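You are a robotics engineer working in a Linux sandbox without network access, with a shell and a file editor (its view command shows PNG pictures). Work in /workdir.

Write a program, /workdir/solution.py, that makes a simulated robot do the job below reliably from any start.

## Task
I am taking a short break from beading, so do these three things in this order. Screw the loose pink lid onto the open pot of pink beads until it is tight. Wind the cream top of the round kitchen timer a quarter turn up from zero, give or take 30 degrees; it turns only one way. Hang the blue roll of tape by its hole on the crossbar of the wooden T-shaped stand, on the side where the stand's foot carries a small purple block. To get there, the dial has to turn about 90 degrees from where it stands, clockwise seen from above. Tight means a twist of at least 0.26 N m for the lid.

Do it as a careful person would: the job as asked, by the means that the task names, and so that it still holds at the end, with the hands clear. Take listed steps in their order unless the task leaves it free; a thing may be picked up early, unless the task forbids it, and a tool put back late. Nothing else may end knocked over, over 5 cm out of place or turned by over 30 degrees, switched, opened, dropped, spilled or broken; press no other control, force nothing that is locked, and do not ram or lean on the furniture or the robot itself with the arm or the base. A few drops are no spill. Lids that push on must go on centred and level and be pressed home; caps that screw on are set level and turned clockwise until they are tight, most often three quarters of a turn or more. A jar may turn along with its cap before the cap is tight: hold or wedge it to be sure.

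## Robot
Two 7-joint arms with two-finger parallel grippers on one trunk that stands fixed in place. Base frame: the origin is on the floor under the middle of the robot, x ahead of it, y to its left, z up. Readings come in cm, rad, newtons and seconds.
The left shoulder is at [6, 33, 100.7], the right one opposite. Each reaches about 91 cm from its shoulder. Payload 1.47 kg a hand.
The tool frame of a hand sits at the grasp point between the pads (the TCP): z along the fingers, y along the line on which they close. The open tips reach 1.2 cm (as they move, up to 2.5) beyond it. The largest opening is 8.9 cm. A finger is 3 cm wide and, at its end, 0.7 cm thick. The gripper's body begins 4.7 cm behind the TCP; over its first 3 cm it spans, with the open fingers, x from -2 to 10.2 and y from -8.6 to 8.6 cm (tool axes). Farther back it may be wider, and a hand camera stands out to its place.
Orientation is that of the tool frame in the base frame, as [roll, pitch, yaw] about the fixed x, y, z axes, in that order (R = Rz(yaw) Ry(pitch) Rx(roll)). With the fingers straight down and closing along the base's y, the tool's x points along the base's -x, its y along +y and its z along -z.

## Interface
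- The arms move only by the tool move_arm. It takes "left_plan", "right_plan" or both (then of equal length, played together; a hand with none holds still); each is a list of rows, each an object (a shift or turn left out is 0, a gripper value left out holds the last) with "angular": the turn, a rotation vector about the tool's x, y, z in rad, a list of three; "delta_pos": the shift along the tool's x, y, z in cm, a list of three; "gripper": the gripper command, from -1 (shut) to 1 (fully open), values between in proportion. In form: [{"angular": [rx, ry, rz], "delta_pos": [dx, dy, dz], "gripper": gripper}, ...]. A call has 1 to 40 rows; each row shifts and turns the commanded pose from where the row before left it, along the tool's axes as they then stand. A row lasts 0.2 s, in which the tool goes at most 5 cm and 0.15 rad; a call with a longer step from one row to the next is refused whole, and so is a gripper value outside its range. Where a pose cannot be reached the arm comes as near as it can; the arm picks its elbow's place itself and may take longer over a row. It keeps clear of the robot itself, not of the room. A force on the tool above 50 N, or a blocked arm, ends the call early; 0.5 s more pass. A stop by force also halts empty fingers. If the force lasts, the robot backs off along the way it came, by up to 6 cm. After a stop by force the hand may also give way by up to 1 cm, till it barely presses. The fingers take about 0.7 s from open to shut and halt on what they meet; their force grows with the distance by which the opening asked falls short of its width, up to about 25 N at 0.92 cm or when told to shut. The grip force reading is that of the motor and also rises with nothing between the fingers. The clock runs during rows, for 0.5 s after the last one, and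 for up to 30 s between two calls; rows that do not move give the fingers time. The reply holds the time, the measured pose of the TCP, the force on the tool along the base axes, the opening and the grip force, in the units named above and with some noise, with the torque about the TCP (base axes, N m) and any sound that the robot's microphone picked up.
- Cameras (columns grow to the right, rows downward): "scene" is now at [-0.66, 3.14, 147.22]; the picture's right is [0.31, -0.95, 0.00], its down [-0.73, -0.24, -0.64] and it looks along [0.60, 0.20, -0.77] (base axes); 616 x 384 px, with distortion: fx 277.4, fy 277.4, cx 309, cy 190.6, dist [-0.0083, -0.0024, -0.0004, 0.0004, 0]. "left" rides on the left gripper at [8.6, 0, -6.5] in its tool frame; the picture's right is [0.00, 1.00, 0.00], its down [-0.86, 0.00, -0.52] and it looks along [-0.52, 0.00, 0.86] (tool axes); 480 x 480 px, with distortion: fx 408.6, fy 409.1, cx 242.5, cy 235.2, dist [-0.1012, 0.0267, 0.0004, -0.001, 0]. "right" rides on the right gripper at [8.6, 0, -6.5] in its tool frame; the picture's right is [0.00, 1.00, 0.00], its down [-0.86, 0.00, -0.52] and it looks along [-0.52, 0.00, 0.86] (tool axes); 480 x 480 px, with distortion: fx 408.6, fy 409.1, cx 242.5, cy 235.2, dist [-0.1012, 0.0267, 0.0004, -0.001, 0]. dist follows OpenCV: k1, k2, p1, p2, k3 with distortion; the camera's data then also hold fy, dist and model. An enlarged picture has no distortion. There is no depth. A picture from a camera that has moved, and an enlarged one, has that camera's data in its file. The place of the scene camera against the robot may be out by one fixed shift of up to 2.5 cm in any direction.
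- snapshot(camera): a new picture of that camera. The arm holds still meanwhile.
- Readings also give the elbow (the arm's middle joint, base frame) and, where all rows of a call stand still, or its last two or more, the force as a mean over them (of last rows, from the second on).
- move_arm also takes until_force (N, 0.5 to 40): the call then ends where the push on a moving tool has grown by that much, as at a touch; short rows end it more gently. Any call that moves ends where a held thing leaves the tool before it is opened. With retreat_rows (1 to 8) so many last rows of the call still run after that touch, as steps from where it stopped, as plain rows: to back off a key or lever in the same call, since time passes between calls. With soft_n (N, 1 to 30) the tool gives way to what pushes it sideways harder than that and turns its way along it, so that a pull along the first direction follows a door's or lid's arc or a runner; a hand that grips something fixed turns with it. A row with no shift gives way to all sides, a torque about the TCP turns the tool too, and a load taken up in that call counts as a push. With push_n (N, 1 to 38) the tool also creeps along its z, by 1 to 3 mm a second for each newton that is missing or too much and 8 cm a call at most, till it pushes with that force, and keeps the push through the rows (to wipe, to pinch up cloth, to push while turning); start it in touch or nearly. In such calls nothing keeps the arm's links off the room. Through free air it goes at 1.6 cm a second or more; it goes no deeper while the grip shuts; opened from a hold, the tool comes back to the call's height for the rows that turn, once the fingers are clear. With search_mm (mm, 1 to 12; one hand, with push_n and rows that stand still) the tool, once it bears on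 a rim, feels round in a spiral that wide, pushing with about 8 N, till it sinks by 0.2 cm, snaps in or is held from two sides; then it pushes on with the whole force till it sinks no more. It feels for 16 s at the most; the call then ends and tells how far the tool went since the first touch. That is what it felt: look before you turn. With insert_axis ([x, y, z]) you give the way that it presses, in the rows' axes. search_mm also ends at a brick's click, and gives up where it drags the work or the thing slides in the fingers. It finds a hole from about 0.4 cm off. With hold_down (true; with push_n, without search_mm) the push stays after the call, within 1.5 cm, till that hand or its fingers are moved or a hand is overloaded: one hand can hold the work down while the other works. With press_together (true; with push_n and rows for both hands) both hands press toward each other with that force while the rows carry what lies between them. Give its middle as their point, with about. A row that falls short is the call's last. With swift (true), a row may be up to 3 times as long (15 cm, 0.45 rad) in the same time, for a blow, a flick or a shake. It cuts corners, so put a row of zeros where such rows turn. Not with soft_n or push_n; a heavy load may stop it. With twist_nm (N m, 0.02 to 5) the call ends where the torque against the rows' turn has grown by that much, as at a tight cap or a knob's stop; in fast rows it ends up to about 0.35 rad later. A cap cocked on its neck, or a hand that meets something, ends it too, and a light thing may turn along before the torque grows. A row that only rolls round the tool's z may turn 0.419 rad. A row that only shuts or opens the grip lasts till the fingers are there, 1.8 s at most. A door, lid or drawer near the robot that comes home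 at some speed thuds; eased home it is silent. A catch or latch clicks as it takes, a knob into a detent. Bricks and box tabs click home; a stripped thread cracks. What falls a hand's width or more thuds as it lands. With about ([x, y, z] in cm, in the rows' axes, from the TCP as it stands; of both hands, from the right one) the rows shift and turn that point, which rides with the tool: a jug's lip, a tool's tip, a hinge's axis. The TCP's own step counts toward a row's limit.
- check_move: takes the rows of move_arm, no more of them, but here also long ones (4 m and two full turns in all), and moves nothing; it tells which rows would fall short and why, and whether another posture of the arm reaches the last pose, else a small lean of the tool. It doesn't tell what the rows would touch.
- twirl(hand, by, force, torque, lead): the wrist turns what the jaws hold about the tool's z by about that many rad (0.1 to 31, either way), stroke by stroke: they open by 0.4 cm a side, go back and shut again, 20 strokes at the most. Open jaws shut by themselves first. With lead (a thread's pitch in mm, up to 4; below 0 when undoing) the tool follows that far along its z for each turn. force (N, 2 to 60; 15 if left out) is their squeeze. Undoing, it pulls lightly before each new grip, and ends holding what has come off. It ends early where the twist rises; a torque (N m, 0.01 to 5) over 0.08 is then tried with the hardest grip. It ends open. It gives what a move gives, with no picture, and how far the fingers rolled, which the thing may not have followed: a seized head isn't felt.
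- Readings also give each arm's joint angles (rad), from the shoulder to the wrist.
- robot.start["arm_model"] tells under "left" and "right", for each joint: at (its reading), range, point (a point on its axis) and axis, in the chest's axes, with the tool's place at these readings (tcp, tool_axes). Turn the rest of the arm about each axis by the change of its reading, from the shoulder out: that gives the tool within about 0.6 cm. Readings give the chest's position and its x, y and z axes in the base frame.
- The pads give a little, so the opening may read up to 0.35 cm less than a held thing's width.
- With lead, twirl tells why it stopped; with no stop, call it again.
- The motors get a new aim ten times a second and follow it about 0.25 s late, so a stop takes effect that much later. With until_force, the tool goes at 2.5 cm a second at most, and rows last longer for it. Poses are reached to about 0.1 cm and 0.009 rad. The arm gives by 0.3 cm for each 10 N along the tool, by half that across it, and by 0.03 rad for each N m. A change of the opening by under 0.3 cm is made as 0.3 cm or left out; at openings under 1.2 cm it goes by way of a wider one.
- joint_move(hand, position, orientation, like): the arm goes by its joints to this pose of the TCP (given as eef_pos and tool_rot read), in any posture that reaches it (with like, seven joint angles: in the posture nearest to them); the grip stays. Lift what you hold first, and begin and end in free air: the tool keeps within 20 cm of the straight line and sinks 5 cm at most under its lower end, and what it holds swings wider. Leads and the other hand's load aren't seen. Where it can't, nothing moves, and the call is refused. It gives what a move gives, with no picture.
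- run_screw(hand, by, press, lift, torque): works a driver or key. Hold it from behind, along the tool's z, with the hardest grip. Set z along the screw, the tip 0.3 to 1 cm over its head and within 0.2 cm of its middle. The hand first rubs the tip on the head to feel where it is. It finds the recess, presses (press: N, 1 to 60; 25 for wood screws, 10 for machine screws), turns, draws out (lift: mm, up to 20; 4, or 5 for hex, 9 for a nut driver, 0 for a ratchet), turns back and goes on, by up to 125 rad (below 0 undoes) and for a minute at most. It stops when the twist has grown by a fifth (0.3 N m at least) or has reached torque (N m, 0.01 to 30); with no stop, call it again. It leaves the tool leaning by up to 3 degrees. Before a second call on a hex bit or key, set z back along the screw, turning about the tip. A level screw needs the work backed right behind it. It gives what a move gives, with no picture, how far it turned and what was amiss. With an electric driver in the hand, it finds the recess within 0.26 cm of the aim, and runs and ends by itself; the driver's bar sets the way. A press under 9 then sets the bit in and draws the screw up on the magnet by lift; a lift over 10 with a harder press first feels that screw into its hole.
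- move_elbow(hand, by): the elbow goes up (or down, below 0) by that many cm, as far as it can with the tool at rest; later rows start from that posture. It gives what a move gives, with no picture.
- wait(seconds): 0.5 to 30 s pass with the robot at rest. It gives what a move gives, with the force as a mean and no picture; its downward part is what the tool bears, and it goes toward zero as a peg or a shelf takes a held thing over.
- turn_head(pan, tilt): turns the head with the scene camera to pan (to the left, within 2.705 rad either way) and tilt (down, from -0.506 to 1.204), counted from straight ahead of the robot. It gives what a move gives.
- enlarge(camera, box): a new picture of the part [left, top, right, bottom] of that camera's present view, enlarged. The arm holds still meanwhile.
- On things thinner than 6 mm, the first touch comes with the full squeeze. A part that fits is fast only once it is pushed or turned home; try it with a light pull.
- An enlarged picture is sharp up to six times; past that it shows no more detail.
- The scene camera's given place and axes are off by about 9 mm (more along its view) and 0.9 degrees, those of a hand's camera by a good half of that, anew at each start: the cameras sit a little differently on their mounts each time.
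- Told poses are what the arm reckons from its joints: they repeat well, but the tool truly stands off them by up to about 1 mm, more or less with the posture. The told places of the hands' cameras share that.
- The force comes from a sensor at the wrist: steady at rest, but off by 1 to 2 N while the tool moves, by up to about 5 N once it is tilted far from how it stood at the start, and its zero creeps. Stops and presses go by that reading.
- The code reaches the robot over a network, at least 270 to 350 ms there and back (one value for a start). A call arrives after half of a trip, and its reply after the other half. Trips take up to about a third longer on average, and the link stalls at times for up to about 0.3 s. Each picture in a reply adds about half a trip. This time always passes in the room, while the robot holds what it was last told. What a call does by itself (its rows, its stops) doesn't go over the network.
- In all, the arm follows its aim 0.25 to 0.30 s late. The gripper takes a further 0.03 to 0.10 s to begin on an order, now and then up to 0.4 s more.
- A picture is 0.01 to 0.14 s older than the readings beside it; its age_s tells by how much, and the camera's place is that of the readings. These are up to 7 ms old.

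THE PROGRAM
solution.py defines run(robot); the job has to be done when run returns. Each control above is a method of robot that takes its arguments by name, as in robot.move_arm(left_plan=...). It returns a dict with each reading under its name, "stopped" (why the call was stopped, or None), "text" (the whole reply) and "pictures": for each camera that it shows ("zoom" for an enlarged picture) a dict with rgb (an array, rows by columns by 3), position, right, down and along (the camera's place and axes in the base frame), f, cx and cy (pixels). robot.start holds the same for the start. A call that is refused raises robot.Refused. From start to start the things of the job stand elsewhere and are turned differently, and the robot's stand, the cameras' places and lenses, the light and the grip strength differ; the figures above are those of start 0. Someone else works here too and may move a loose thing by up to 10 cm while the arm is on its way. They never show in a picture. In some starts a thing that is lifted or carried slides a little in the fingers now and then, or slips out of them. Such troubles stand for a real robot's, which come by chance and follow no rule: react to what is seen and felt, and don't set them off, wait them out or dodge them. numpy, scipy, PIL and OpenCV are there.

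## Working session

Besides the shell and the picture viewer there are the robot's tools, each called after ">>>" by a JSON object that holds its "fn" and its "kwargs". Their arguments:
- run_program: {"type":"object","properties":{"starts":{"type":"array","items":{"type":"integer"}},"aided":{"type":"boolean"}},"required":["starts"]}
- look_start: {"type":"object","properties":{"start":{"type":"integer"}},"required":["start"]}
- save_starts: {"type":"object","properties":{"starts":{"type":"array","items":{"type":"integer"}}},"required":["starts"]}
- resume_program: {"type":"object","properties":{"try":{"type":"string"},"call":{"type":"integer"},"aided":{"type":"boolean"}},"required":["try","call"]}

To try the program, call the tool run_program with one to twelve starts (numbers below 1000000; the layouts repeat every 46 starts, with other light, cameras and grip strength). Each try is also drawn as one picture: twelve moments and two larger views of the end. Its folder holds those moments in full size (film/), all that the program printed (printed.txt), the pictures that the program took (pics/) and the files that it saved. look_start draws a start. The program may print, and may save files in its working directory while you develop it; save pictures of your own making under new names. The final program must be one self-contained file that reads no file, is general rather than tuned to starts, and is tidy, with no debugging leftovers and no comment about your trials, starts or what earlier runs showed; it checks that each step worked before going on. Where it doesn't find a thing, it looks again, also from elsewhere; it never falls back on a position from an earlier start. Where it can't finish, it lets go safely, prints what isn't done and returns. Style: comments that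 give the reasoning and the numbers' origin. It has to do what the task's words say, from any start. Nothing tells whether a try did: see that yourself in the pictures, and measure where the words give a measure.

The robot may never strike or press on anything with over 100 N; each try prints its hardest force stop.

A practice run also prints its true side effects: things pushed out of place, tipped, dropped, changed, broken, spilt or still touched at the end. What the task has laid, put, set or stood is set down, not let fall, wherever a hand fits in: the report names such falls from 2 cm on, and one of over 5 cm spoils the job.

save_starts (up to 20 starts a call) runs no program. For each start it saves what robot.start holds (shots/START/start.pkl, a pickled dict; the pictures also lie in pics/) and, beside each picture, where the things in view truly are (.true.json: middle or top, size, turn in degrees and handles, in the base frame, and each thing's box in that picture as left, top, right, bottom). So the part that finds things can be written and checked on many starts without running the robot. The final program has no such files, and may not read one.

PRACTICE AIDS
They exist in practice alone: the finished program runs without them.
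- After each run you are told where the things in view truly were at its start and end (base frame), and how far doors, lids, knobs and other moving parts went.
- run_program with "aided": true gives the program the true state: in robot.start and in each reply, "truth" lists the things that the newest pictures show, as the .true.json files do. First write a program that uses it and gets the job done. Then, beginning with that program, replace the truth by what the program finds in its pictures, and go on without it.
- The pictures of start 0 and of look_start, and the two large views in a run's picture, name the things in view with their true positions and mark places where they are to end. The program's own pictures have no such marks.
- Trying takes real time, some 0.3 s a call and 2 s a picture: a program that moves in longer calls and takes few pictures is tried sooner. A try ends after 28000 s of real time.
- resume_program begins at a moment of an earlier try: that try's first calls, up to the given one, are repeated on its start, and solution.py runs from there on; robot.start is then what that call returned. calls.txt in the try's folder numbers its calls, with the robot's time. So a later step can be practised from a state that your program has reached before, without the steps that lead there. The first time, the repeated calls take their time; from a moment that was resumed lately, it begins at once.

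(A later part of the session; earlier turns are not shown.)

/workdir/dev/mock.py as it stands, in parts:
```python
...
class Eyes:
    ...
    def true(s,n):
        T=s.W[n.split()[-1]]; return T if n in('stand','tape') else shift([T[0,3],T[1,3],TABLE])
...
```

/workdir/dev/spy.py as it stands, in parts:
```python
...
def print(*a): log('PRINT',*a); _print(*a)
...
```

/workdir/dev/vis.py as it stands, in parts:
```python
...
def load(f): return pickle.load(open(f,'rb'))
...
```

View /workdir/runs/044_start338/film.png

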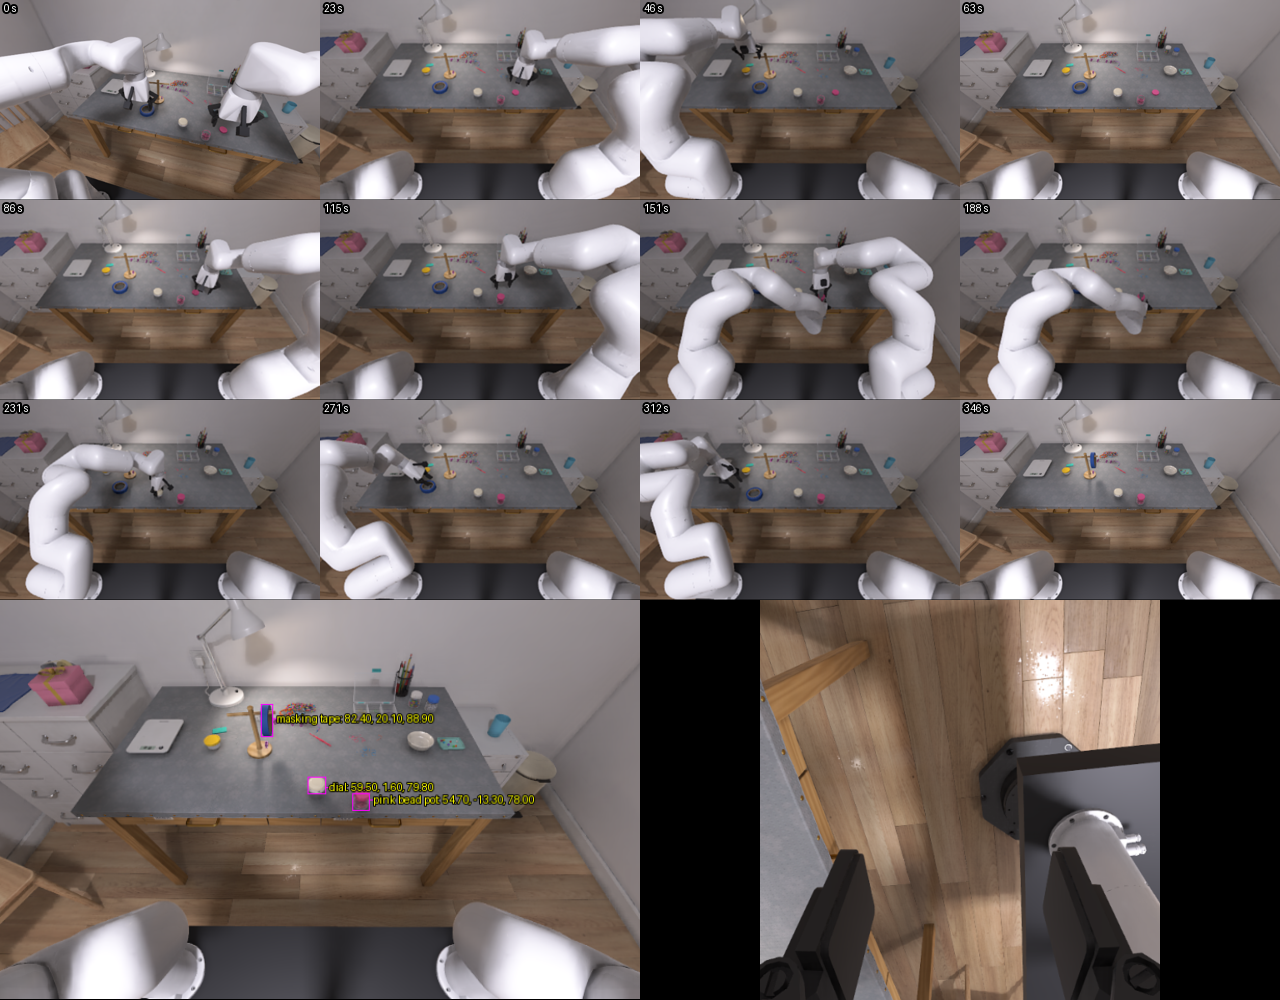

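```bash
cd /workdir && wc -l src/* && cat src/f_job.py
```

```text
   143 src/a_geo.py
   286 src/b_arm.py
   535 src/c_vision.py
   120 src/d_body.py
   396 src/e_plans.py
   581 src/f_job.py
  2061 total


# --------------------------------------------------------------------------- the job

THINGS = ("stand", "pot", "lid", "timer", "tape")
# From 48 cm up a hand's camera sees 28 cm to each side, so these cover all within the arms' reach.
LOOKOUTS = (("right", vec(52, -26, TABLE)), ("left", vec(52, 26, TABLE)),
            ("right", vec(72, -14, TABLE)), ("left", vec(72, 14, TABLE)))


class Job:
    """The steps of the job, and what is known of the table's state."""

    def __init__(self, robot):
        self.body = Body(robot)
        self.arms = self.body.arms
        self.things = {}
        self.eyes = Eyes(self.body, self.things)
        self.table = None
        self.purple = None       # the way from the stand's post to its purple block
        self.lid_on = False
        self.pot_home = None
        self.rings_at = 0.0      # the time at which the timer will have run down
        self.way_back = {}       # for a hand that carries something: waypoints to set it down by
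        self.undone = []

    # ----- keeping track of things

    def room(self, side):
        other = "left" if side == "right" else "right"
        # Until its camera is aligned, the head misplaces things by up to 4 cm.
        return Room(self.things, self.table, self.body.bulk(other), 0.0 if self.table else 3.0)

    def place(self, name):
        return origin(self.things[name])

    def note(self, name, sighting):
        """Take a sighting as the thing's place.  The stand looks the same from both ends but for
        the purple block, which is often hidden, so the way to that is remembered."""
        self.things[name] = frame = sighting.frame
        if name == "stand":
            purple = toward_purple(sighting.views[0], frame)
            self.purple = self.purple if purple is None else purple
            if self.purple is not None and frame[:3, 0] @ self.purple < 0:
                self.things[name] = frame @ turn(vec(0, 0, math.pi))

    def find(self, overview, name):
        """Search a picture for a thing; gives whether its place is known from that."""
        if name == "lid" and self.lid_on:
            return True
        last_seen = self.things.get(name)
        sighting = self.eyes.search(overview, self.model(name, self.lid_on), last_seen)
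        if name == "pot" and not (sighting and sighting.share > Eyes.SURE):
            # After a mishap the lid may be on the pot, or off it, against expectation.
            other = self.eyes.search(overview, self.model(name, not self.lid_on), last_seen)
            if other and other.share > Eyes.SURE:
                sighting, self.lid_on = other, not self.lid_on
                self.things.pop("lid", None)
        if sighting:
            self.note(name, sighting)
        return sighting is not None

    @staticmethod
    def model(name, lid_on):
        return "closed pot" if name == "pot" and lid_on else name

    def survey(self, *needed):
        """Look for all things with the head; for needed ones that it misses, also with the
        hands' cameras from high over the table."""
        self.park("left", "right")
        overview = self.eyes.snapshot("scene")
        missing = [name for name in THINGS if not self.find(overview, name) and name in needed]
        # At a lean of -30 degrees, the hand's camera looks straight down.
        heading, lean = options(HEADINGS, np.array([-30, -15, 0]) * DEG)
        last_seen = [self.place(name) for name in missing if name in self.things]
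        nearest_first = sorted(LOOKOUTS, key=lambda at: sum(length(at[1] - p) for p in last_seen))
        for side, spot in nearest_first:
            if not missing:
                return
            views = route_of(viewing(spot, heading, lean, 48.0))
            _, posture = choose(self.arms[side], views, 3 * lean, self.room(side),
                                hand_balls(FULL_GAP), "look from above")
            self.body.travel(side, posture, self.room(side))
            overview = self.eyes.snapshot(side)
            missing = [name for name in missing if not self.find(overview, name)]
            self.park(side)
        if missing:
            raise Unfinished(f"can't find the {missing[0]}")

    def look(self, side, name):
        """Measure a thing with the hand's camera; gives how far it is from where it was."""
        before = self.place(name)
        sighting = self.eyes.close_up(side, self.model(name, self.lid_on), self.things[name])
        if sighting is None:
            raise Unfinished(f"the {name} is not seen where it should be")
        self.note(name, sighting)
        return length(self.place(name) - before)

    # ----- getting about

    def leave_start(self):
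        """Nothing is known of the table yet, so both hands go aside at their greatest height."""
        for side, outward in (("left", 1), ("right", -1)):
            start = self.body.pose(side)
            high = raised(start, max(112 - start[2, 3], 0))
            aside = swung(shift(vec(34, 50 * outward, high[2, 3]) - origin(high)) @ high,
                          vec(34, 50 * outward, 0), 0.6 * outward)
            self.body.follow(side, [high, aside])
        # Tilted by 0.9 rad, the head has all of the table within the arms' reach in view.
        self.body.call("turn_head", pan=0.0, tilt=0.9)

    def park(self, *sides):
        """Take hands out of the head camera's view, beside their own shoulders."""
        for side in sides:
            outward = 1 if side == "left" else -1
            goal = hand_pose(vec(24, 62 * outward, 112), 60 * DEG * outward)
            if length(origin(self.body.pose(side)) - origin(goal)) > 2.0:
                _, posture = choose(self.arms[side], route_of(goal), 0, Room({}),
                                    hand_balls(FULL_GAP), "park")
                posture[6] = np.clip(self.body.joints(side)[6], -2.0, 2.0)
                self.body.travel(side, posture, self.room(side))

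    def approach(self, side, name, routes_for, costs, gap, room=None):
        """Go to the start of the best of the routes and look at the thing from there.  Someone
        may have moved it meanwhile, so this goes on until it is seen where the hand is.
        Gives the route's index."""
        arm, balls, too_tight = self.arms[side], hand_balls(gap), 0.0
        for _ in range(4):
            others, routes = (room or self.room(side)).without(name), routes_for(self.place(name))
            cost = too_tight + (costs(self.place(name)) if callable(costs) else costs)
            best, posture = choose(arm, routes, cost, others, balls, f"work on the {name}")
            if abs(self.body.gap(side) - gap) > 0.3:
                self.body.grip(side, gap)
            self.body.travel(side, posture, self.room(side))
            moved = self.look(side, name)
            onward = route_of(self.body.pose(side), *routes_for(self.place(name))[best])
            if moved < 2.5 and np.isfinite(
                    play(arm, self.body.joints(side)[None], onward, others, balls)[0][0]):
                return best
            if moved < 1.0:      # then it was the route that left too little room: try another
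                too_tight = too_tight + 5.0 * (np.arange(len(routes)) == best)
        raise Unfinished(f"the {name} does not stay in its place")

    def let_go(self):
        """Set down what is carried, open both hands and draw them back."""
        body = self.body
        for side in ("right", "left"):
            way = self.way_back.pop(side, None)
            try:
                if way and body.holds(side):
                    here = origin(body.pose(side))
                    legs = [to_segment(here, origin(A), origin(B)) for A, B in zip(way, way[1:])]
                    body.follow(side, way[np.argmin(legs) + 1:], step=2.5)
                    body.set_down(side, 3.5)
            except Unfinished as trouble:
                print(f"While setting down: {trouble}.")
            if body.holds(side):
                body.grip(side, min(body.gap(side) + 2.0, FULL_GAP))
            if body.pose(side)[2, 3] < TABLE + 10:
                back = backed(body.pose(side), 7.0)
                body.follow(side, [back, raised(back, 3.0)], step=2.0)

    def calibrate(self, side, name, near):
        """Find how the hand's camera sits, from several views of one round thing, taken from
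        as near as its neighbours allow."""
        heading, lean, farther = options(HEADINGS, (0, 15 * DEG, -15 * DEG), (0, 3, 6, 10))

        def routes_for(place):
            return circling_route(place + UP, heading, lean, near + farther)

        best = self.approach(side, name, routes_for, np.abs(lean) + 0.5 * farther, FULL_GAP)
        views = []
        for pose in routes_for(self.place(name))[best]:
            self.body.move(side, pose)
            views.append(self.eyes.snapshot(side))
        self.things[name] = self.eyes.calibrate(side, name, views, self.things[name])
        self.park(side)

    def get_ready(self):
        """The lid must meet the neck within 1.5 mm, so all three cameras are calibrated first."""
        self.survey("stand", "pot", "lid", "tape")
        self.calibrate("right", "lid", 17.0)
        self.calibrate("left", "tape", 24.0)
        self.eyes.align_head(self.things)
        self.survey(*THINGS)
        self.table = self.eyes.table(self.things)

    # ----- the pot

    def keep_pot_home(self):
        """Remember where the pot stood before this robot first shifted it."""
        if self.pot_home is None:
            self.pot_home = self.place("pot").copy()

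    def move_thing(self, name, target):
        """Carry the pot or the lid to another spot on the table, and look that it stands there."""
        body = self.body
        heading, lean = options(HEADINGS, np.array([0, -15, 15, -30]) * DEG)

        def routes_for(place):
            return moving_route(name, place, target, heading, lean)

        best = self.approach("right", name, routes_for, 2 * np.abs(lean), POT_GAP)
        if not free_way(self.place(name), target[None], self.room("right").without(name))[0]:
            raise Unfinished(f"the {name}'s way is not free")
        if name == "pot":
            self.keep_pot_home()
        _, take, lifted, over, _, away = routes_for(self.place(name))[best]
        body.reach("right", take)
        body.grasp("right", GRIPS[name][0], name)
        self.way_back["right"] = [over, lifted]
        body.move("right", lifted, over, step=2.0)
        body.set_down("right", 2.5)
        del self.way_back["right"]
        body.grip("right", POT_GAP)
        body.move("right", away, step=2.5)
        self.things[name] = shift(target)
        if self.look("right", name) > 2.0:
            raise Unfinished(f"the {name} does not stand where it was put")

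    def make_room(self, name, next_work, all_work):
        """Move the pot or the lid to the nearest spot that is good for all the work on it, unless
        the next can be done where it stands.  Both are given as the penalties of spots."""
        room, source = Room(self.things, self.table).without(name), self.place(name)
        staying = next_work(self.arms, source[None], room.without("lid"))[0]
        if staying < 3.0:
            return
        spots = vec(*options(np.arange(30, 72, 2.5), np.arange(-46, 14, 2.5)), TABLE)
        spots = spots[self.table.to_unusable(spots) > POT_RADIUS + 2.5]
        spots = spots[room.to_things(spots) > POT_RADIUS + 3.0]
        spots = spots[free_way(source, spots, room)]
        spots = spots[np.argsort(length(spots - source))]
        costs = np.full(len(spots), np.inf)
        for first in range(0, len(spots), 40):
            some = spots[first:first + 40]
            costs[first:first + 40] = (all_work(self.arms, some, room.without("lid"))
                                       + 0.1 * length(some - source))
            if costs.min() < 1.5 + 0.1 * length(some[-1] - source):
                break
        if len(spots) and costs.min() < staying:
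            self.move_thing(name, spots[np.argmin(costs)])
        elif not np.isfinite(staying):
            raise Unfinished(f"there is no place where the hands can work on the {name}")

    def turn_lid_over(self):
        """For a lid that has fallen and lies with its inside up."""
        body = self.body
        self.make_room("lid", flipping_penalties, flipping_penalties)
        best = self.approach("right", "lid", lambda lid: flipping_route(lid, HEADINGS), 0, LID_GAP)
        _, *turns, away, above = flipping_route(self.place("lid"), HEADINGS)[best]
        for before, take, *swing, _ in (turns[:6], turns[6:]):
            body.move("right", before, step=2.0)
            body.reach("right", take)
            body.grasp("right", 2 * LID_RADIUS, "lid")
            body.move("right", *swing, step=2.0)
            body.set_down("right", 3.5)
            body.grip("right", LID_GAP)
        body.move("right", away, above, step=2.5)

    def put_lid_on(self):
        """Measure pot and lid, set the lid on the neck, start its thread, and look at it."""
        body = self.body
        self.make_room("pot", screwing_penalties, workplace_penalties)
        self.approach("right", "pot", lambda pot: screwing_route(pot, HEADINGS), 0, LID_GAP)
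        heading, swing, detour = options(HEADINGS, np.array([0, 45, -45, 90, -90]) * DEG, (0, 15))

        def routes_for(lid):
            return lid_route(lid, self.place("pot"), heading, swing, detour)

        def costs_for(lid):     # the pot is in the way only until the lid has been lifted
            room = self.room("right").without("lid")
            picking, _ = rate(self.arms["right"], routes_for(lid)[:, :3], room, hand_balls(LID_GAP))
            return picking + 0.5 * np.abs(swing) + 0.3 * detour

        for flips_left in (2, 1, 0):
            best = self.approach("right", "lid", routes_for, costs_for, LID_GAP,
                                 self.room("right").without("pot"))
            if not self.eyes.lid_upturned(self.things["lid"]):
                break
            if not flips_left:
                raise Unfinished("the lid lies upside down")
            self.turn_lid_over()
        _, pick, lifted, midway, view, *_ = routes_for(self.place("lid"))[best]
        body.reach("right", pick, within=0.1)
        body.grasp("right", 2 * LID_RADIUS, "lid")
        in_hand = inverse(body.pose("right")) @ self.things["lid"]
        way_back = [raised(view, 0.5), view, midway, lifted, raised(pick, 1.5)]
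        self.way_back["right"] = way_back
        body.move("right", lifted, midway, view)
        try:
            self.seat_lid(in_hand, view)
            # The push keeps the pot from spinning: at 14 N the table holds twice the thread's drag.
            seated, pot = body.pose("right"), self.place("pot")
            turns = [swung(seated, pot, -RUN_DOWN * k / 18) for k in range(1, 19)]
            body.follow("right", [seated] * 5 + turns, push_n=14)
        except Slipped:
            print("The lid slipped from the fingers near the pot.")
        del self.way_back["right"]
        body.grip("right", LID_GAP)
        body.move("right", raised(body.pose("right"), LOOK_BACK), step=2.5, within=1.0)
        state = self.eyes.lid_state(self.things["pot"])
        if state == "askew":
            self.take_lid_off(way_back)
        if state != "on":
            raise Unfinished(f"the lid is {state}")
        del self.things["lid"]
        self.lid_on = True
        self.look("right", "pot")

    def seat_lid(self, in_hand, view):
        """Set the held lid on the pot's neck, which takes it only within 1.5 mm of its middle."""
        body, landed = self.body, None
        for _ in range(4):
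            held = body.pose("right")
            lid, pot = self.eyes.lid_and_pot(held @ in_hand, self.things["pot"])
            if pot is None or length(origin(pot) - self.place("pot")) > 2.0:
                # If the thread has caught after all, the pot has come along with the lid.
                if landed is not None:
                    body.move("right", raised(landed, 2.4), step=2.0)
                    if body.set_down("right", 3.0):
                        return
                raise Unfinished("the pot is not seen where it should be")
            if lid is None or lid[2, 2] < math.cos(7 * DEG):
                raise Unfinished("the lid does not lie level in the fingers")
            seated = shift(origin(pot) + LID_LOOSE * UP - origin(lid)) @ held
            body.move("right", raised(seated, held[2, 3] - seated[2, 3]), raised(seated, 1.2),
                      within=0.06, step=2.0)
            if not body.set_down("right", 2.6):
                raise Unfinished("the lid does not meet the pot")

            # Off centre, it lands on the rim, 0.55 cm too high, and has to feel for the neck.
            # Too low, it has slid in the fingers, so that it may be on either.
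            if body.pose("right")[2, 3] > seated[2, 3] + 0.25:
                body.rows("right", [{}, {}], push_n=6, search_mm=5)
            landed = body.pose("right")
            self.things["pot"] = grounded(landed @ inverse(held) @ lid)
            if abs(landed[2, 3] - seated[2, 3]) < 0.25:
                return
            body.move("right", raised(landed, held[2, 3] - landed[2, 3]), view, step=2.0)
        raise Unfinished("the lid does not go onto the neck")

    def take_lid_off(self, way_back):
        """Lift a lid that lies loose on the pot, so that let_go takes it back to the table."""
        body, pot = self.body, self.place("pot")
        self.keep_pot_home()
        take = lid_grasp(pot + (LID_LOOSE + 0.2) * UP, heading_of(body.pose("right")[:, 0]))
        body.reach("right", take)
        body.grasp("right", 2 * LID_RADIUS, "lid")
        self.way_back["right"] = [raised(take, 2.0), *way_back[1:]]
        body.move("right", raised(take, 2.0))

    def tighten_lid(self):
        """The left hand holds the pot while the right one turns the lid until it bears TIGHT."""
        body = self.body
        self.make_room("pot", lambda *where: two_hand_penalties(*where)[0].min(1),
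                       workplace_penalties)
        self.park("right")
        room = Room(self.things, self.table).without("pot")
        penalties, headings = two_hand_penalties(self.arms, self.place("pot")[None], room)
        heading = headings[self.approach(
            "left", "pot", lambda pot: holding_route(pot, headings), penalties[0], POT_GAP)]
        body.reach("left", *holding_route(self.place("pot"), heading)[0, 1:])
        body.grasp("left", 2 * POT_RADIUS, "pot")

        # The hands are meant to work close together, so only the left arm's links count here.
        centres, radii = body.bulk("left")
        room = Room(self.things, self.table, (centres[-LINK_BALLS:], radii[-LINK_BALLS:]))
        self.approach("right", "pot", lambda pot: tightening_route(pot, heading), 0, TURN_GAP, room)
        pot = self.place("pot")
        _, first, middle, *_ = tightening_route(pot, heading)[0]
        body.reach("right", first, within=0.12)
        for _ in range(7):       # more than the whole thread
            twist = self.turn_lid(first, pot)
            if twist >= TIGHT:
                break
            body.move("right", middle, first, within=0.12, step=0.5)
        body.move("right", backed(body.pose("right"), LOOK_BACK), step=2.5, within=1.0)
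        self.look("right", "pot")
        self.park("right")
        body.grip("left", POT_GAP)
        body.move("left", *holding_route(pot, heading)[0, 1::-1], step=2.5)
        if twist < TIGHT:
            raise Unfinished("the lid has not come tight")
        print(f"The lid is tight: it bore {twist:.2f} N m.")

    def turn_lid(self, first, pot):
        """One stroke from the pose first; gives the twist that the lid bore at its end."""
        body = self.body
        unloaded = body.twist("right", pot)
        body.grasp("right", 2 * LID_RADIUS, "lid")
        turned = twist = 0.0
        while turned < STROKE - 0.01 and twist < TIGHT:
            # Once the lid bears, its twist grows by 0.015 N m a degree.
            turned += (10 if twist < 0.1 else 4) * DEG
            if body.follow("right", [swung(first, pot, -turned)], angle=0.09, rest=2):
                raise Unfinished("the hand met something while turning the lid")
            twist = body.twist("right", pot) - unloaded
        body.grip("right", TURN_GAP)
        return twist

    def close_pot(self):
        self.survey("stand", "pot", "lid")
        if not self.lid_on:
            self.put_lid_on()
        self.tighten_lid()

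    def return_pot(self):
        """Put the pot back if it had to be moved.  Something else may have been moved meanwhile:
        then it goes up to 3.5 cm beside its place, or there by way of another spot."""
        if self.pot_home is None:
            return
        self.survey("stand", "pot")
        if length(self.place("pot") - self.pot_home) < 2.0:
            return
        beside = np.concatenate([ring(radius, 0, 12) for radius in (0, 2.0, 3.5)])
        spare = Room(self.things).without("pot").to_things(self.pot_home + beside) - POT_RADIUS
        target = self.pot_home + beside[np.argmax(np.minimum(spare, 2.0) - 0.1 * length(beside))]

        def blocked(_, spots, room):
            return np.where(free_way(target, spots, room), 0.0, np.inf)

        self.make_room("pot", blocked, blocked)
        self.move_thing("pot", target)

    # ----- the timer

    def dial(self):
        return max(self.rings_at - self.body.state["time_s"], 0) * RUN_BACK

    def wind_timer(self):
        """Wind the timer up to WIND from where it stands by now, swinging back between strokes."""
        body = self.body
        if self.dial() > WOUND:
            return
        self.survey("stand", "timer")
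        side, stroke = plan_winding(self.arms, self.place("timer"), WIND - self.dial(),
                                    Room(self.things, self.table).without("timer"))
        best = self.approach(side, "timer", lambda timer: winding_route(timer, stroke),
                             WINDING_COSTS, TIMER_GAP)
        timer = self.place("timer")
        above, first, *_ = winding_route(timer, stroke)[best]
        body.reach(side, first)
        while self.dial() < WOUND:
            angle = min(stroke, WIND - self.dial())
            self.turn_dial(side, angle)
            body.reach(side, *(swung(first, timer, -angle * k / 8) for k in range(7, -1, -1)))
        body.move(side, above, step=2.5)
        self.look(side, "timer")

    def turn_dial(self, side, angle):
        """The scale's pointer often faces away, so the turn is checked by feel: the fingers hold
        the top's width, the base is pressed down before each 25 degrees, and the turn is read."""
        body, timer = self.body, self.place("timer")
        unloaded = body.force(side)[2]
        body.grasp(side, 2 * TIMER_RADIUS - 0.1, "timer")
        depth, pieces = 0.0, math.ceil(angle / (26 * DEG))
        for _ in range(pieces):
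            # Unpressed, the whole timer turns along.  The dial takes 0.02 N m, and 3.5 N about
            # balance that, so it is pressed with over twice as much.
            while body.force(side)[2] - unloaded < 8.0:
                if depth > 2.5:
                    raise Unfinished("the timer does not bear on the table")
                body.follow(side, [raised(body.pose(side), -0.3)], rest=2)
                depth += 0.3
            pressed = body.pose(side)
            arc = [swung(pressed, timer, -angle / pieces * k / 4) for k in range(1, 5)]
            stopped = body.follow(side, arc, rest=2)
            turned = -rotvec_of(body.pose(side) @ inverse(pressed))[2]
            self.rings_at = body.state["time_s"] + (self.dial() + turned) / RUN_BACK
            if stopped or turned < angle / pieces / 2:
                raise Unfinished("the hand did not get round while winding")
        body.follow(side, [raised(body.pose(side), depth - 0.1)])
        body.grip(side, TIMER_GAP)

    # ----- the tape

    def inspect_stand(self):
        """Measure the stand from above, and from further sides while the block stays hidden."""
        heading, lean = options(HEADINGS, np.array([-10, 5, 20]) * DEG)
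        costs = np.abs(lean + 10 * DEG)

        def routes_for(stand):
            return route_of(viewing(stand + 9 * UP, heading, lean, 34.0))

        for _ in range(4):
            best = self.approach("left", "stand", routes_for, costs, FULL_GAP)
            if self.purple is not None:
                return
            costs += 5 * (np.cos(heading - heading[best]) > 0.5)
        raise Unfinished("the purple block is not to be seen")

    def pick_tape(self):
        """Take the tape to the end of the bar; gives the plan by which that was done."""
        body, arm = self.body, self.arms["left"]
        body.grip("left", PICK_GAP)
        for _ in range(3):
            room = self.room("left").without("tape")
            plan = plan_tape(arm, self.things["tape"], room)
            body.travel("left", plan.posture, self.room("left"))
            if self.look("left", "tape") < 2.0 and plan.works(arm, body.joints("left"),
                                                              self.things["tape"], room):
                body.move("left", backed(self.things["tape"] @ plan.pick, 6.0))
                if self.look("left", "tape") < 1.0:
                    break
                body.move("left", raised(body.pose("left"), 5.0))
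        else:
            raise Unfinished("the tape does not stay in its place")
        tape = self.things["tape"]
        body.reach("left", tape @ plan.pick)
        body.grasp("left", WALL_GAP + 0.1, "tape")
        del self.things["tape"]
        self.way_back["left"] = [*plan.carrying(tape)[::-1], raised(tape @ plan.pick, 2.0)]
        body.move("left", *plan.carrying(tape), step=2.5)
        return plan

    def put_tape_on_bar(self, plan):
        """Thread the tape on as it now lies in the hand, and onto the bar as that now stands."""
        body, held = self.body, self.body.pose("left")
        grasp = inverse(self.eyes.tape_in_hand(held @ inverse(plan.grasp))) @ held
        sighting = self.eyes.stand_moved(self.things["stand"])
        if sighting:
            self.note("stand", sighting)
        before, threaded, lowered, drawn, away = final_hanging(
            self.arms["left"], body.joints("left"), grasp, self.room("left"))
        self.way_back["left"][:0] = [threaded, before]
        body.move("left", before, within=0.3)
        try:
            body.move("left", threaded, step=1.0, until_force=4)
            body.follow("left", [raised(lowered, -0.5)], step=0.5, until_force=2.5)
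        except Slipped:
            pass        # it may well hang now, so the fingers have to leave it just as carefully
        del self.way_back["left"]
        rest = shift(origin(body.pose("left")) - origin(lowered) + 0.15 * UP)
        body.grip("left", RELEASE_GAP)
        body.move("left", rest @ drawn, rest @ away, step=1.5)

    def hang_tape(self):
        """Hang the tape up, unless a failed try has left it hanging, and look that it hangs."""
        self.park("left", "right")
        if self.eyes.tape_hangs(self.things["stand"]):
            return
        if self.dial() < 86 * DEG:       # after failed tries; this one may take another 10 degrees
            self.wind_timer()
        self.survey("stand", "tape")
        self.inspect_stand()
        self.put_tape_on_bar(self.pick_tape())
        self.things["hung tape"] = self.things["stand"] @ shift(vec(HANG_AT, 0, 0))
        self.park("left")
        del self.things["hung tape"]
        if not self.eyes.tape_hangs(self.things["stand"]):
            raise Unfinished("the tape is not on the bar")

    # ----- all of it

    def attempt(self, step, what, may_begin=True):
        """Try a step, from a fresh look each time; gives whether it was done."""
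        for _ in range(8 if may_begin else 0):
            try:
                step()
                return True
            except (Unfinished, ValueError) as trouble:    # or a fit had nothing to work on
                print(f"While trying to {what}: {trouble}.")
            try:
                self.let_go()
            except Unfinished as trouble:
                print(f"While letting go: {trouble}.")
        self.undone.append(what)
        return False


def run(robot):
    job = Job(robot)
    job.attempt(job.leave_start, "clear the view")
    ready = job.attempt(job.get_ready, "find the things")
    # The order is part of the job, so each of its three steps waits for the one before.
    closed = job.attempt(job.close_pot, "screw the lid tight", ready)
    job.attempt(job.return_pot, "put the pot back")
    wound = job.attempt(job.wind_timer, "wind the timer", closed)
    job.attempt(job.hang_tape, "hang up the tape", wound)
    job.attempt(partial(job.park, "right", "left"), "clear the hands")
    print("Not done: " + ", ".join(job.undone) + "." if job.undone else "All is done.")
```

```bash
cd /workdir && cat runs/044_start351/calls.txt | cut -c1-220 | head -150
```

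```text
1 2.8 s move_arm
2 6.6 s move_arm
3 8.0 s turn_head
4 9.7 s joint_move
5 11.4 s joint_move
6 13.2 s joint_move
7 15.0 s joint_move
8 15.4 s snapshot
9 16.3 s enlarge
10 17.2 s enlarge
11 17.9 s enlarge
12 18.6 s enlarge
13 19.4 s enlarge
14 20.4 s enlarge
15 25.9 s joint_move
16 26.3 s snapshot
17 28.4 s move_arm
18 28.8 s snapshot
19 30.6 s move_arm
20 30.9 s snapshot
21 32.9 s move_arm
22 33.2 s snapshot
23 35.1 s move_arm
24 35.4 s snapshot
25 37.3 s move_arm
26 37.6 s snapshot
27 40.2 s joint_move
28 46.0 s joint_move
29 48.4 s joint_move
30 48.7 s snapshot
31 50.1 s move_arm
32 50.4 s snapshot
33 52.3 s move_arm
34 52.6 s snapshot
35 54.7 s move_arm
36 55.0 s snapshot
37 57.2 s move_arm
38 57.5 s snapshot
39 59.4 s move_arm
40 59.7 s snapshot
41 61.9 s joint_move
42 62.2 s snapshot
43 62.7 s enlarge
44 63.3 s enlarge
45 63.9 s enlarge
46 64.9 s snapshot
47 65.7 s enlarge
48 66.6 s enlarge
49 67.3 s enlarge
50 68.0 s enlarge
51 69.0 s enlarge
52 69.6 s snapshot
53 70.1 s enlarge
54 70.6 s enlarge
55 71.1 s enlarge
56 71.6 s enlarge
57 73.3 s snapshot
58 74.2 s enlarge
59 75.1 s enlarge
60 75.8 s enlarge
61 76.5 s enlarge
62 77.5 s enlarge
63 80.7 s move_arm
64 82.4 s joint_move
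65 84.2 s joint_move
66 84.5 s snapshot
67 89.3 s move_arm
68 90.4 s move_arm
69 92.4 s move_arm
70 94.5 s move_arm
71 97.2 s move_arm
72 98.7 s move_arm
73 100.3 s move_arm
74 100.7 s snapshot
75 103.5 s joint_move
76 105.8 s joint_move
77 106.1 s snapshot
78 112.9 s joint_move
79 115.0 s joint_move
80 115.4 s snapshot
81 116.0 s snapshot
82 121.5 s move_arm
83 122.5 s move_arm
84 123.6 s move_arm
85 125.6 s move_arm
86 127.3 s move_arm
87 127.6 s snapshot
88 129.5 s move_arm
89 130.6 s move_arm
90 131.7 s move_arm
91 134.1 s move_arm
92 139.6 s move_arm
93 141.3 s move_arm
94 143.0 s move_arm
95 143.3 s snapshot
96 143.9 s snapshot
97 146.8 s joint_move
98 148.5 s joint_move
99 150.1 s move_arm
100 153.1 s joint_move
101 155.9 s joint_move
102 158.5 s joint_move
103 158.8 s snapshot
104 164.4 s move_arm
105 166.2 s move_arm
106 168.3 s move_arm
107 170.9 s joint_move
108 172.7 s joint_move
109 173.0 s snapshot
110 178.5 s move_arm
111 179.5 s move_arm
112 181.6 s move_arm
113 183.2 s move_arm
114 184.9 s move_arm
115 186.6 s move_arm
116 188.2 s move_arm
117 189.9 s move_arm
118 191.6 s move_arm
119 193.7 s move_arm
120 196.2 s move_arm
121 197.4 s move_arm
122 199.2 s move_arm
123 200.9 s move_arm
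124 202.6 s move_arm
125 204.3 s move_arm
126 205.9 s move_arm
127 207.6 s move_arm
128 209.3 s move_arm
129 211.4 s move_arm
130 214.0 s move_arm
131 215.1 s move_arm
132 217.1 s move_arm
133 218.8 s move_arm
134 220.3 s move_arm
135 221.7 s move_arm
136 223.2 s move_arm
137 224.7 s move_arm
138 227.1 s move_arm
139 228.9 s move_arm
140 229.3 s snapshot
141 231.2 s joint_move
142 233.1 s joint_move
143 234.4 s move_arm
144 236.4 s move_arm
145 238.1 s joint_move
146 240.0 s joint_move
147 242.0 s joint_move
148 242.4 s snapshot
149 243.2 s enlarge
150 244.1 s enlarge
```

```bash
cd /workdir && cat dev/spy.py && cat build.sh && cat src/d_body.py && python3 -c "
import json,glob
f=sorted(glob.glob('shots/3/pics/*scene*.true.json'))[0]
d=json.load(open(f))
print(json.dumps(d)[:2500])"
```

```text
# ---- dev only
import pickle, os
_S=dict(truth={},n=0,now={},body=None)
def log(*a):
    with open('log.txt','a') as f: _print('%4.0f'%(_S['body'].state['time_s'] if _S['body'] else 0),*a,file=f)
_print=print
def print(*a): log('PRINT',*a); _print(*a)
np.set_printoptions(precision=2,suppress=True,linewidth=170)
def _take(rep):
    now={}
    for t in rep.get('truth',[]) or []:
        if t['name']=='lid' and abs(t['size'][0]-4.9)>0.3: continue
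        now[t['name']]=t
    _S['truth'].update(now); _S['now']=now
def _true(name):
    T=_S['truth']
    try:
        if name=='stand':
            b=T["stand's bar"]; a=b['yaw']*DEG; p=np.array(b['top'])-5*level(a); return shift([p[0],p[1],TABLE])@turn([0,0,a])
        c=T[{'pot':'pink bead pot','closed pot':'pink bead pot','lid':'lid','timer':'dial','tape':'masking tape'}[name]]['centre']
        return shift([c[0],c[1],c[2]-0.6 if name=='lid' else TABLE])
    except KeyError: return shift([0,0,0.])
def _wrap(cls,name,after):
    f=getattr(cls,name)
    def g(s,*a,**k):
        r=f(s,*a,**k); after(s,r,*a,**k); return r
    setattr(cls,name,g)
def _call(s,r,control,**k):
    _S['body']=s; _S['n']+=1
    if r.get('pictures'): _take(r)
    if r.get('stopped'): log('  stop',control,str(r['stopped'])[:70],{x:y for x,y in k.items() if 'plan' not in x})
    for l in r.get('text','').split('\n'):
        if any(w in l for w in ('sound','heard','microphone','click','thud','tick','crack')): log('  SOUND',l[:120])
_wrap(Body,'call',_call)
def _shot(s,v,*a):
    v.n=_S['n']; side=v.camera
    pickle.dump(dict(rgb=np.clip(v.rgb,0,255).astype(np.uint8),pic=_S['pic'],cam=side,mount=s.mounts[side],truth=_S['truth'],now=_S['now'],tool=None if side=='scene' else s.body.pose(side)) if 0 else dict(pic=_S['pic'],cam=side,mount=s.mounts[side],truth=_S['truth'],now=_S['now'],tool=None if side=='scene' else s.body.pose(side)),open('p%03d_%s.pkl'%(v.n,side),'wb'))
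_vi=View.__init__
def _vi2(s,picture,*a): _S['pic']=picture; _vi(s,picture,*a)
View.__init__=_vi2
_wrap(Eyes,'snapshot',_shot); _wrap(Eyes,'enlarged',_shot)
_measure=measure
def measure(view,name,guess,span,doubt):
    s=_measure(view,name,guess,span,doubt); T=_true(name); e=(origin(s.frame)-origin(T))[:2]
    if name=='tape' and s.frame[2,2]<0.9999 and s.share>0.3: t=_S['truth'].get('masking tape',{}); log('FALLEN %.2f'%s.share,carry(s.frame,1.25*UP[None])[0]-t.get('centre',0),'tilt %.0f'%(np.arccos(s.frame[2,2])/DEG),t.get('tilt'))
    if s.share<0.2 and view.camera=='scene': return s
    log('  see',view.n,view.camera,name.replace(' ','_'),'%.2f'%s.share,e,'moved %.1f'%length((origin(s.frame)-origin(guess))[:2]),'yaw %.0f'%((rotvec_of(inverse(T)@s.frame)[2]/DEG+90)%180-90) if name=='stand' else '')
    return s
_wrap(Job,'note',lambda s,r,name,si: name=='stand' and (log('    purple',si.views[0].camera,None if toward_purple(si.views[0],si.frame) is None else '%.0f'%((heading_of(s.purple)-heading_of(_true('stand')[:,0]))/DEG%360)),s.purple is not None and (s.things['stand'][:,0]@_true('stand')[:,0]<0) and log('WRONG SIDE')))
_wrap(Eyes,'calibrate',lambda s,r,side,name,*a: log('calib',side,origin(r)-origin(_true(name)),origin(s.mounts[side]),rotvec_of(s.mounts[side])/DEG))
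_wrap(Eyes,'align_head',lambda s,r,*a: log('align',origin(s.mounts['scene']),rotvec_of(s.mounts['scene'])/DEG))
_wrap(Eyes,'table',lambda s,r,things: pickle.dump((r.from_clutter.astype(np.float16),r.from_unusable.astype(np.float16),things),open('table.pkl','wb')))
def _held(s,r,view,name,guess,tips):
    t=_S['truth'].get({'lid':'lid','tape':'masking tape'}[name],{}); h=(0.6 if name=='lid' else 1.25)*UP[None]
    log('held',view.n,name,'%.2f'%r.share,'slid',carry(r.frame,h)[0]-carry(guess,h)[0],'tipped %.1f'%(np.arccos(min(1,r.frame[:,2]@guess[:,2]))/DEG),'err',carry(r.frame,h)[0]-t.get('centre',0),'tilt %.1f true'%(np.arccos(abs(r.frame[2,2]))/DEG),t.get('tilt'))
_wrap(Eyes,'held',_held)
_best=best_of
def best_of(view,name,frames,freedom,margin=0.5):
    r=_best(view,name,frames,freedom,margin); _S['best']=r; return r
_wrap(Eyes,'tape_hangs',lambda s,r,stand: log('hangs',_S['n'],r,'%.2f'%_S['best'].share,carry(inverse(stand),np.array([_S['truth'].get('masking tape',{}).get('centre',[0,0,0])]))[0]))
def _rows(s,r,side,rows,**k):
    if 'search_mm' in k: log('SEARCH',r)
    if 'push_n' in k or 'until_force' in k and k['until_force']<4: log('  at',side,origin(s.pose(side)),k)
    if _S.get('dial'): _S['dial'].append(round(float(s.force(side)[2]),1))
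_wrap(Body,'rows',_rows)
_td=Job.turn_dial
def _td2(s,side,a):
    _S['dial']=[round(float(s.body.force(side)[2]),1)]; _td(s,side,a); log('dial forces',_S.pop('dial'))
Job.turn_dial=_td2
_wrap(Body,'grasp',lambda s,r,side,w,name: log('grasp',side,name,s.gap(side),s.state[side+'_grasp_force']))
_tw=Body.twist
def _tw2(s,side,c):
    r=_tw(s,side,c); _S.setdefault('tw',[]).append(round(float(r),2)); return r
Body.twist=_tw2
_wrap(Job,'turn_lid',lambda s,r,*a: log('stroke',_S.pop('tw'),s.body.force('right')))
_wrap(Job,'turn_dial',lambda s,r,side,a: log('wound',side,round(s.dial()/DEG),'stroke %.0f'%(a/DEG),'lean %.0f'%(np.arccos(-s.body.pose(side)[2,2])/DEG),s.body.joints(side)))
_wrap(Job,'move_thing',lambda s,r,n,t: log(n.upper(),'MOVED',t,'home',s.pot_home))
_wrap(Job,'put_lid_on',lambda s,r: log('lid on; pot yaw',_S['truth']['pink bead pot']['yaw'] if _S['truth'] else 0))
_wrap(Job,'attempt',lambda s,r,step,what,*a: log('==',what,r,{k:_S['truth'][k].get('yaw') for k in ('pink bead pot','kitchen timer') if k in _S['truth']},_S['truth'].get('dial',{}).get('now')))
_plan=plan_tape
def plan_tape(*a):
    p=_plan(*a); log('tape plan',origin(p.carry@inverse(p.grasp)).round().tolist()); return p
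#!/bin/bash
# ./build.sh [files to put in place of the vision part / after it]
cd /workdir
if [ "$1" = stub ]; then cat src/a_geo.py src/b_arm.py dev/stub_eyes.py src/d_body.py src/e_plans.py src/f_job.py > solution.py
else cat src/a_geo.py src/b_arm.py src/c_vision.py src/d_body.py src/e_plans.py src/f_job.py "$@" > solution.py; fi
python3 -m py_compile solution.py && wc -l solution.py


# --------------------------------------------------------------------------- moving

class Slipped(Unfinished):
    """The held thing has left the hand."""


class Body:
    """The robot's controls, with its latest readings."""

    def __init__(self, robot):
        self.robot = robot
        self.state = robot.start
        self.arms = {side: Arm(robot.start, side) for side in ("left", "right")}
        self.shut = {"left": False, "right": False}

    def call(self, control, **arguments):
        try:
            reply = getattr(self.robot, control)(**arguments)
        except self.robot.Refused as refusal:
            raise Unfinished(f"{control} was refused: {refusal}") from refusal
        if "left_eef_pos" in reply:
            self.state = reply
        return reply

    def pose(self, side):
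        angles = Rotation.from_euler("xyz", self.state[side + "_tool_rot"])
        return shift(self.state[side + "_eef_pos"]) @ turn(angles.as_rotvec())

    def joints(self, side):
        return np.array(self.state[side + "_joint angles"])

    def gap(self, side):
        return self.state[side + "_finger_gap"]

    def force(self, side):
        return np.array(self.state[side + "_ft_force"])

    def twist(self, side, centre):
        """The torque on the tool about the vertical through centre, in N m."""
        lever = (origin(self.pose(side)) - centre) / 100
        return self.state[side + "_torque"][2] + np.cross(lever, self.force(side))[2]

    def bulk(self, side):
        centres, radii = self.arms[side].balls(self.joints(side)[None], hand_balls(self.gap(side)))
        return centres[0], radii

    def rows(self, side, rows, **stops):
        """Run rows; gives the reason if they were stopped."""
        for first in range(0, len(rows), 40):
            stopped = self.call("move_arm", **{side + "_plan": rows[first:first + 40]},
                                **stops)["stopped"]
            if stopped and "left the tool" in stopped:
                raise Slipped("it slipped from the fingers")
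            if stopped:
                return stopped
        return None

    def follow(self, side, waypoints, step=4.0, angle=0.14, rest=0, **stops):
        """Go straight from waypoint to waypoint, by at most step and angle in each row (the robot
        allows 5 cm and 0.15 rad), and then stand still for rest rows, which steadies the force."""
        poses = [self.pose(side)]
        for goal in waypoints:
            start, count = poses[-1], steps_needed(poses[-1], goal, step, angle)
            poses += [between(start, goal, k / count) for k in range(1, count + 1)]
        steps = [inverse(A) @ B for A, B in zip(poses, poses[1:])]
        rows = [{"delta_pos": origin(T).tolist(), "angular": rotvec_of(T).tolist()} for T in steps]
        return self.rows(side, rows + [{}] * rest, **stops)

    def move(self, side, *waypoints, within=0.5, **how):
        """Follow the waypoints and make sure of ending within so many cm of the last."""
        for _ in range(3):
            stopped = self.follow(side, waypoints, **how)
            if stopped:
                raise Unfinished(f"the {side} hand met something on its way")
            miss = inverse(self.pose(side)) @ waypoints[-1]
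            if length(origin(miss)) < within and length(rotvec_of(miss)) < 0.04:
                return
            waypoints = waypoints[-1:]
        if length(origin(miss)) > 0.5 or length(rotvec_of(miss)) > 0.06:
            raise Unfinished(f"the {side} hand fell short of its goal")

    def reach(self, side, *waypoints, within=0.15):
        """Move in among things, slowly, stopping at 7 N: thrice the sensor's noise in motion."""
        self.move(side, *waypoints, within=within, step=1.5, until_force=7)

    def set_down(self, side, depth):
        """Go down gently by up to depth; gives whether a touch ended that."""
        return bool(self.follow(side, [raised(self.pose(side), -depth)], step=0.2, until_force=3))

    def holds(self, side):
        return self.shut[side] and self.gap(side) > 0.8

    def grip(self, side, gap):
        self.shut[side] = gap == 0.0
        self.rows(side, [{"gripper": 2 * gap / FULL_GAP - 1}])

    def grasp(self, side, width, name):
        """Shut the hand on something that wide.  The pads give by up to 0.35 cm."""
        self.grip(side, 0.0)
        if not width - 0.45 < self.gap(side) < width + 0.35:
            raise Unfinished(f"the fingers shut at {self.gap(side):.1f} cm, not on the {name}")

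    def travel(self, side, goal, room):
        """Take the empty hand to the posture goal, by its joints."""
        arm, q = self.arms[side], self.joints(side)
        for corner in joint_path(arm, q, goal, room, hand_balls(self.gap(side))):
            # Pieces of 0.9 rad, more at the wrist, keep the tool within the 20 cm of its line
            # that joint_move allows, and the arm on the path that was checked.
            swing = np.abs(corner - q) / (0.9, 0.9, 0.9, 0.9, 1.2, 1.2, 2.0)
            pieces = math.ceil(swing.max() - 0.02)
            for k in range(1, pieces + 1):
                like = q + (corner - q) * k / pieces
                T = arm.pose(like[None])[0]
                angles = Rotation.from_matrix(T[:3, :3]).as_euler("xyz")
                if self.call("joint_move", hand=side, position=origin(T).tolist(),
                             orientation=angles.tolist(), like=like.tolist())["stopped"]:
                    raise Unfinished(f"the {side} arm met something on its way")
            q = corner
{"time_s": 0.0, "things": [{"name": "pink bead pot", "centre": [43.9, -10.0, 78.0], "size": [5.2, 5.2, 6.0], "yaw": 113.0, "tilt": 0, "foot_top_z": [75.0, 81.0], "box": [386, 181, 411, 207]}, {"name": "dial", "centre": [70.1, -11.7, 79.8], "moves": "turns", "axis": [0.0, 0.0, -1.0], "pivot": [70.1, -11.7, 78.9], "now": 0.0, "shut_open": [0.0, 355.0], "box": [403, 104, 426, 124]}, {"name": "masking tape", "centre": [33.9, 32.2, 76.2], "size": [11.2, 11.2, 2.5], "yaw": -3.0, "tilt": 0, "foot_top_z": [75.0, 77.5], "box": [202, 176, 249, 219]}, {"name": "stand's bar", "top": [37.2, 1.7, 92.8], "size": [6.0, 1.2], "yaw": -128.0}, {"name": "bracelet stand", "centre": [40.3, 5.7, 85.1], "size": [17.0, 10.0, 20.3], "yaw": -128.0, "tilt": 0, "foot_top_z": [75.0,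 95.3], "box": [310, 132, 368, 216]}, {"name": "loom base", "centre": [39.9, 2.4, 76.8], "size": [1.4, 4.3, 0.9], "yaw": -128.0, "tilt": 0, "foot_top_z": [76.3, 77.2], "box": [339, 194, 353, 205]}, {"name": "lid", "centre": [33.0, -30.0, 75.6], "size": [4.9, 4.9, 1.2], "yaw": -90.0, "tilt": 0, "foot_top_z": [75.0, 76.2], "box": [468, 244, 492, 267]}, {"name": "loose blue loom band", "centre": [49.4, -22.1, 75.1], "corners": [[50.0, -21.5, 75.1], [49.1, -21.4, 75.1], [48.7, -22.6, 75.1], [49.7, -22.9, 75.1]], "top_z": 75.1}, {"name": "loose blue loom band", "centre": [49.9, -26.0, 75.1], "corners": [[50.7, -25.7, 75.1], [50.0, -25.2, 75.1], [49.1, -26.1, 75.1], [50.0, -26.8, 75.1]], "top_z": 75.1}, {"name": "loose blue loom band", "centre": [51.5, -20.0, 75.1], "corners": [[52.1, -20.6, 75.1], [52.0, -19.4, 75.1], [50.9, -19.5, 75.1], [50.9, -20.6, 75.1]], "top_z": 75.1}, {"name": "loose blue loom band", "centre": [51.8, -21.9, 75.2], "corners": [[52.5, -21.6, 75.2], [51.5, -21.1, 75.1], [51.0, -22.2, 75.1], [52.1, -22.6, 75.3]], "top_z": 75.3}, {"name": "loose blue loom band", "centre": [51.7, -26.1, 75.1], "corners": [[52.5, -26.2, 75.1], [51.9, -25.3, 75.1], [50.9, -25.7, 75.1], [51.6, -26.9, 75.1]], "top_z": 75.1}, {"name": "loose blue loom band", "centre": [52.5, -23.8, 75.1], "corners": [[53.1, -23.2, 75.1], [51.8, -23.3, 75.1], [51.7, -24.2, 75.1], [53.0, -24.4, 75.1]], "top_z": 75.1}, {"name": "loose blue loom band", "centre": [53.1, -22.9, 75.1], "corners": [[54.0, -22.9, 75.1], [52.7, -22.1, 75.1], [52.2, -22.8, 75.2], [53.4, -23.6, 75.2]], "top_z": 75.3}, {"name": "loom hook", "centre": [58.8, -4.2, 75.3], "size": [12.8, 0.8, 0.7], "yaw": 48.0, "tilt": 0, "foot_top_z": [75.0, 75.7], "box": [366, 13
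```

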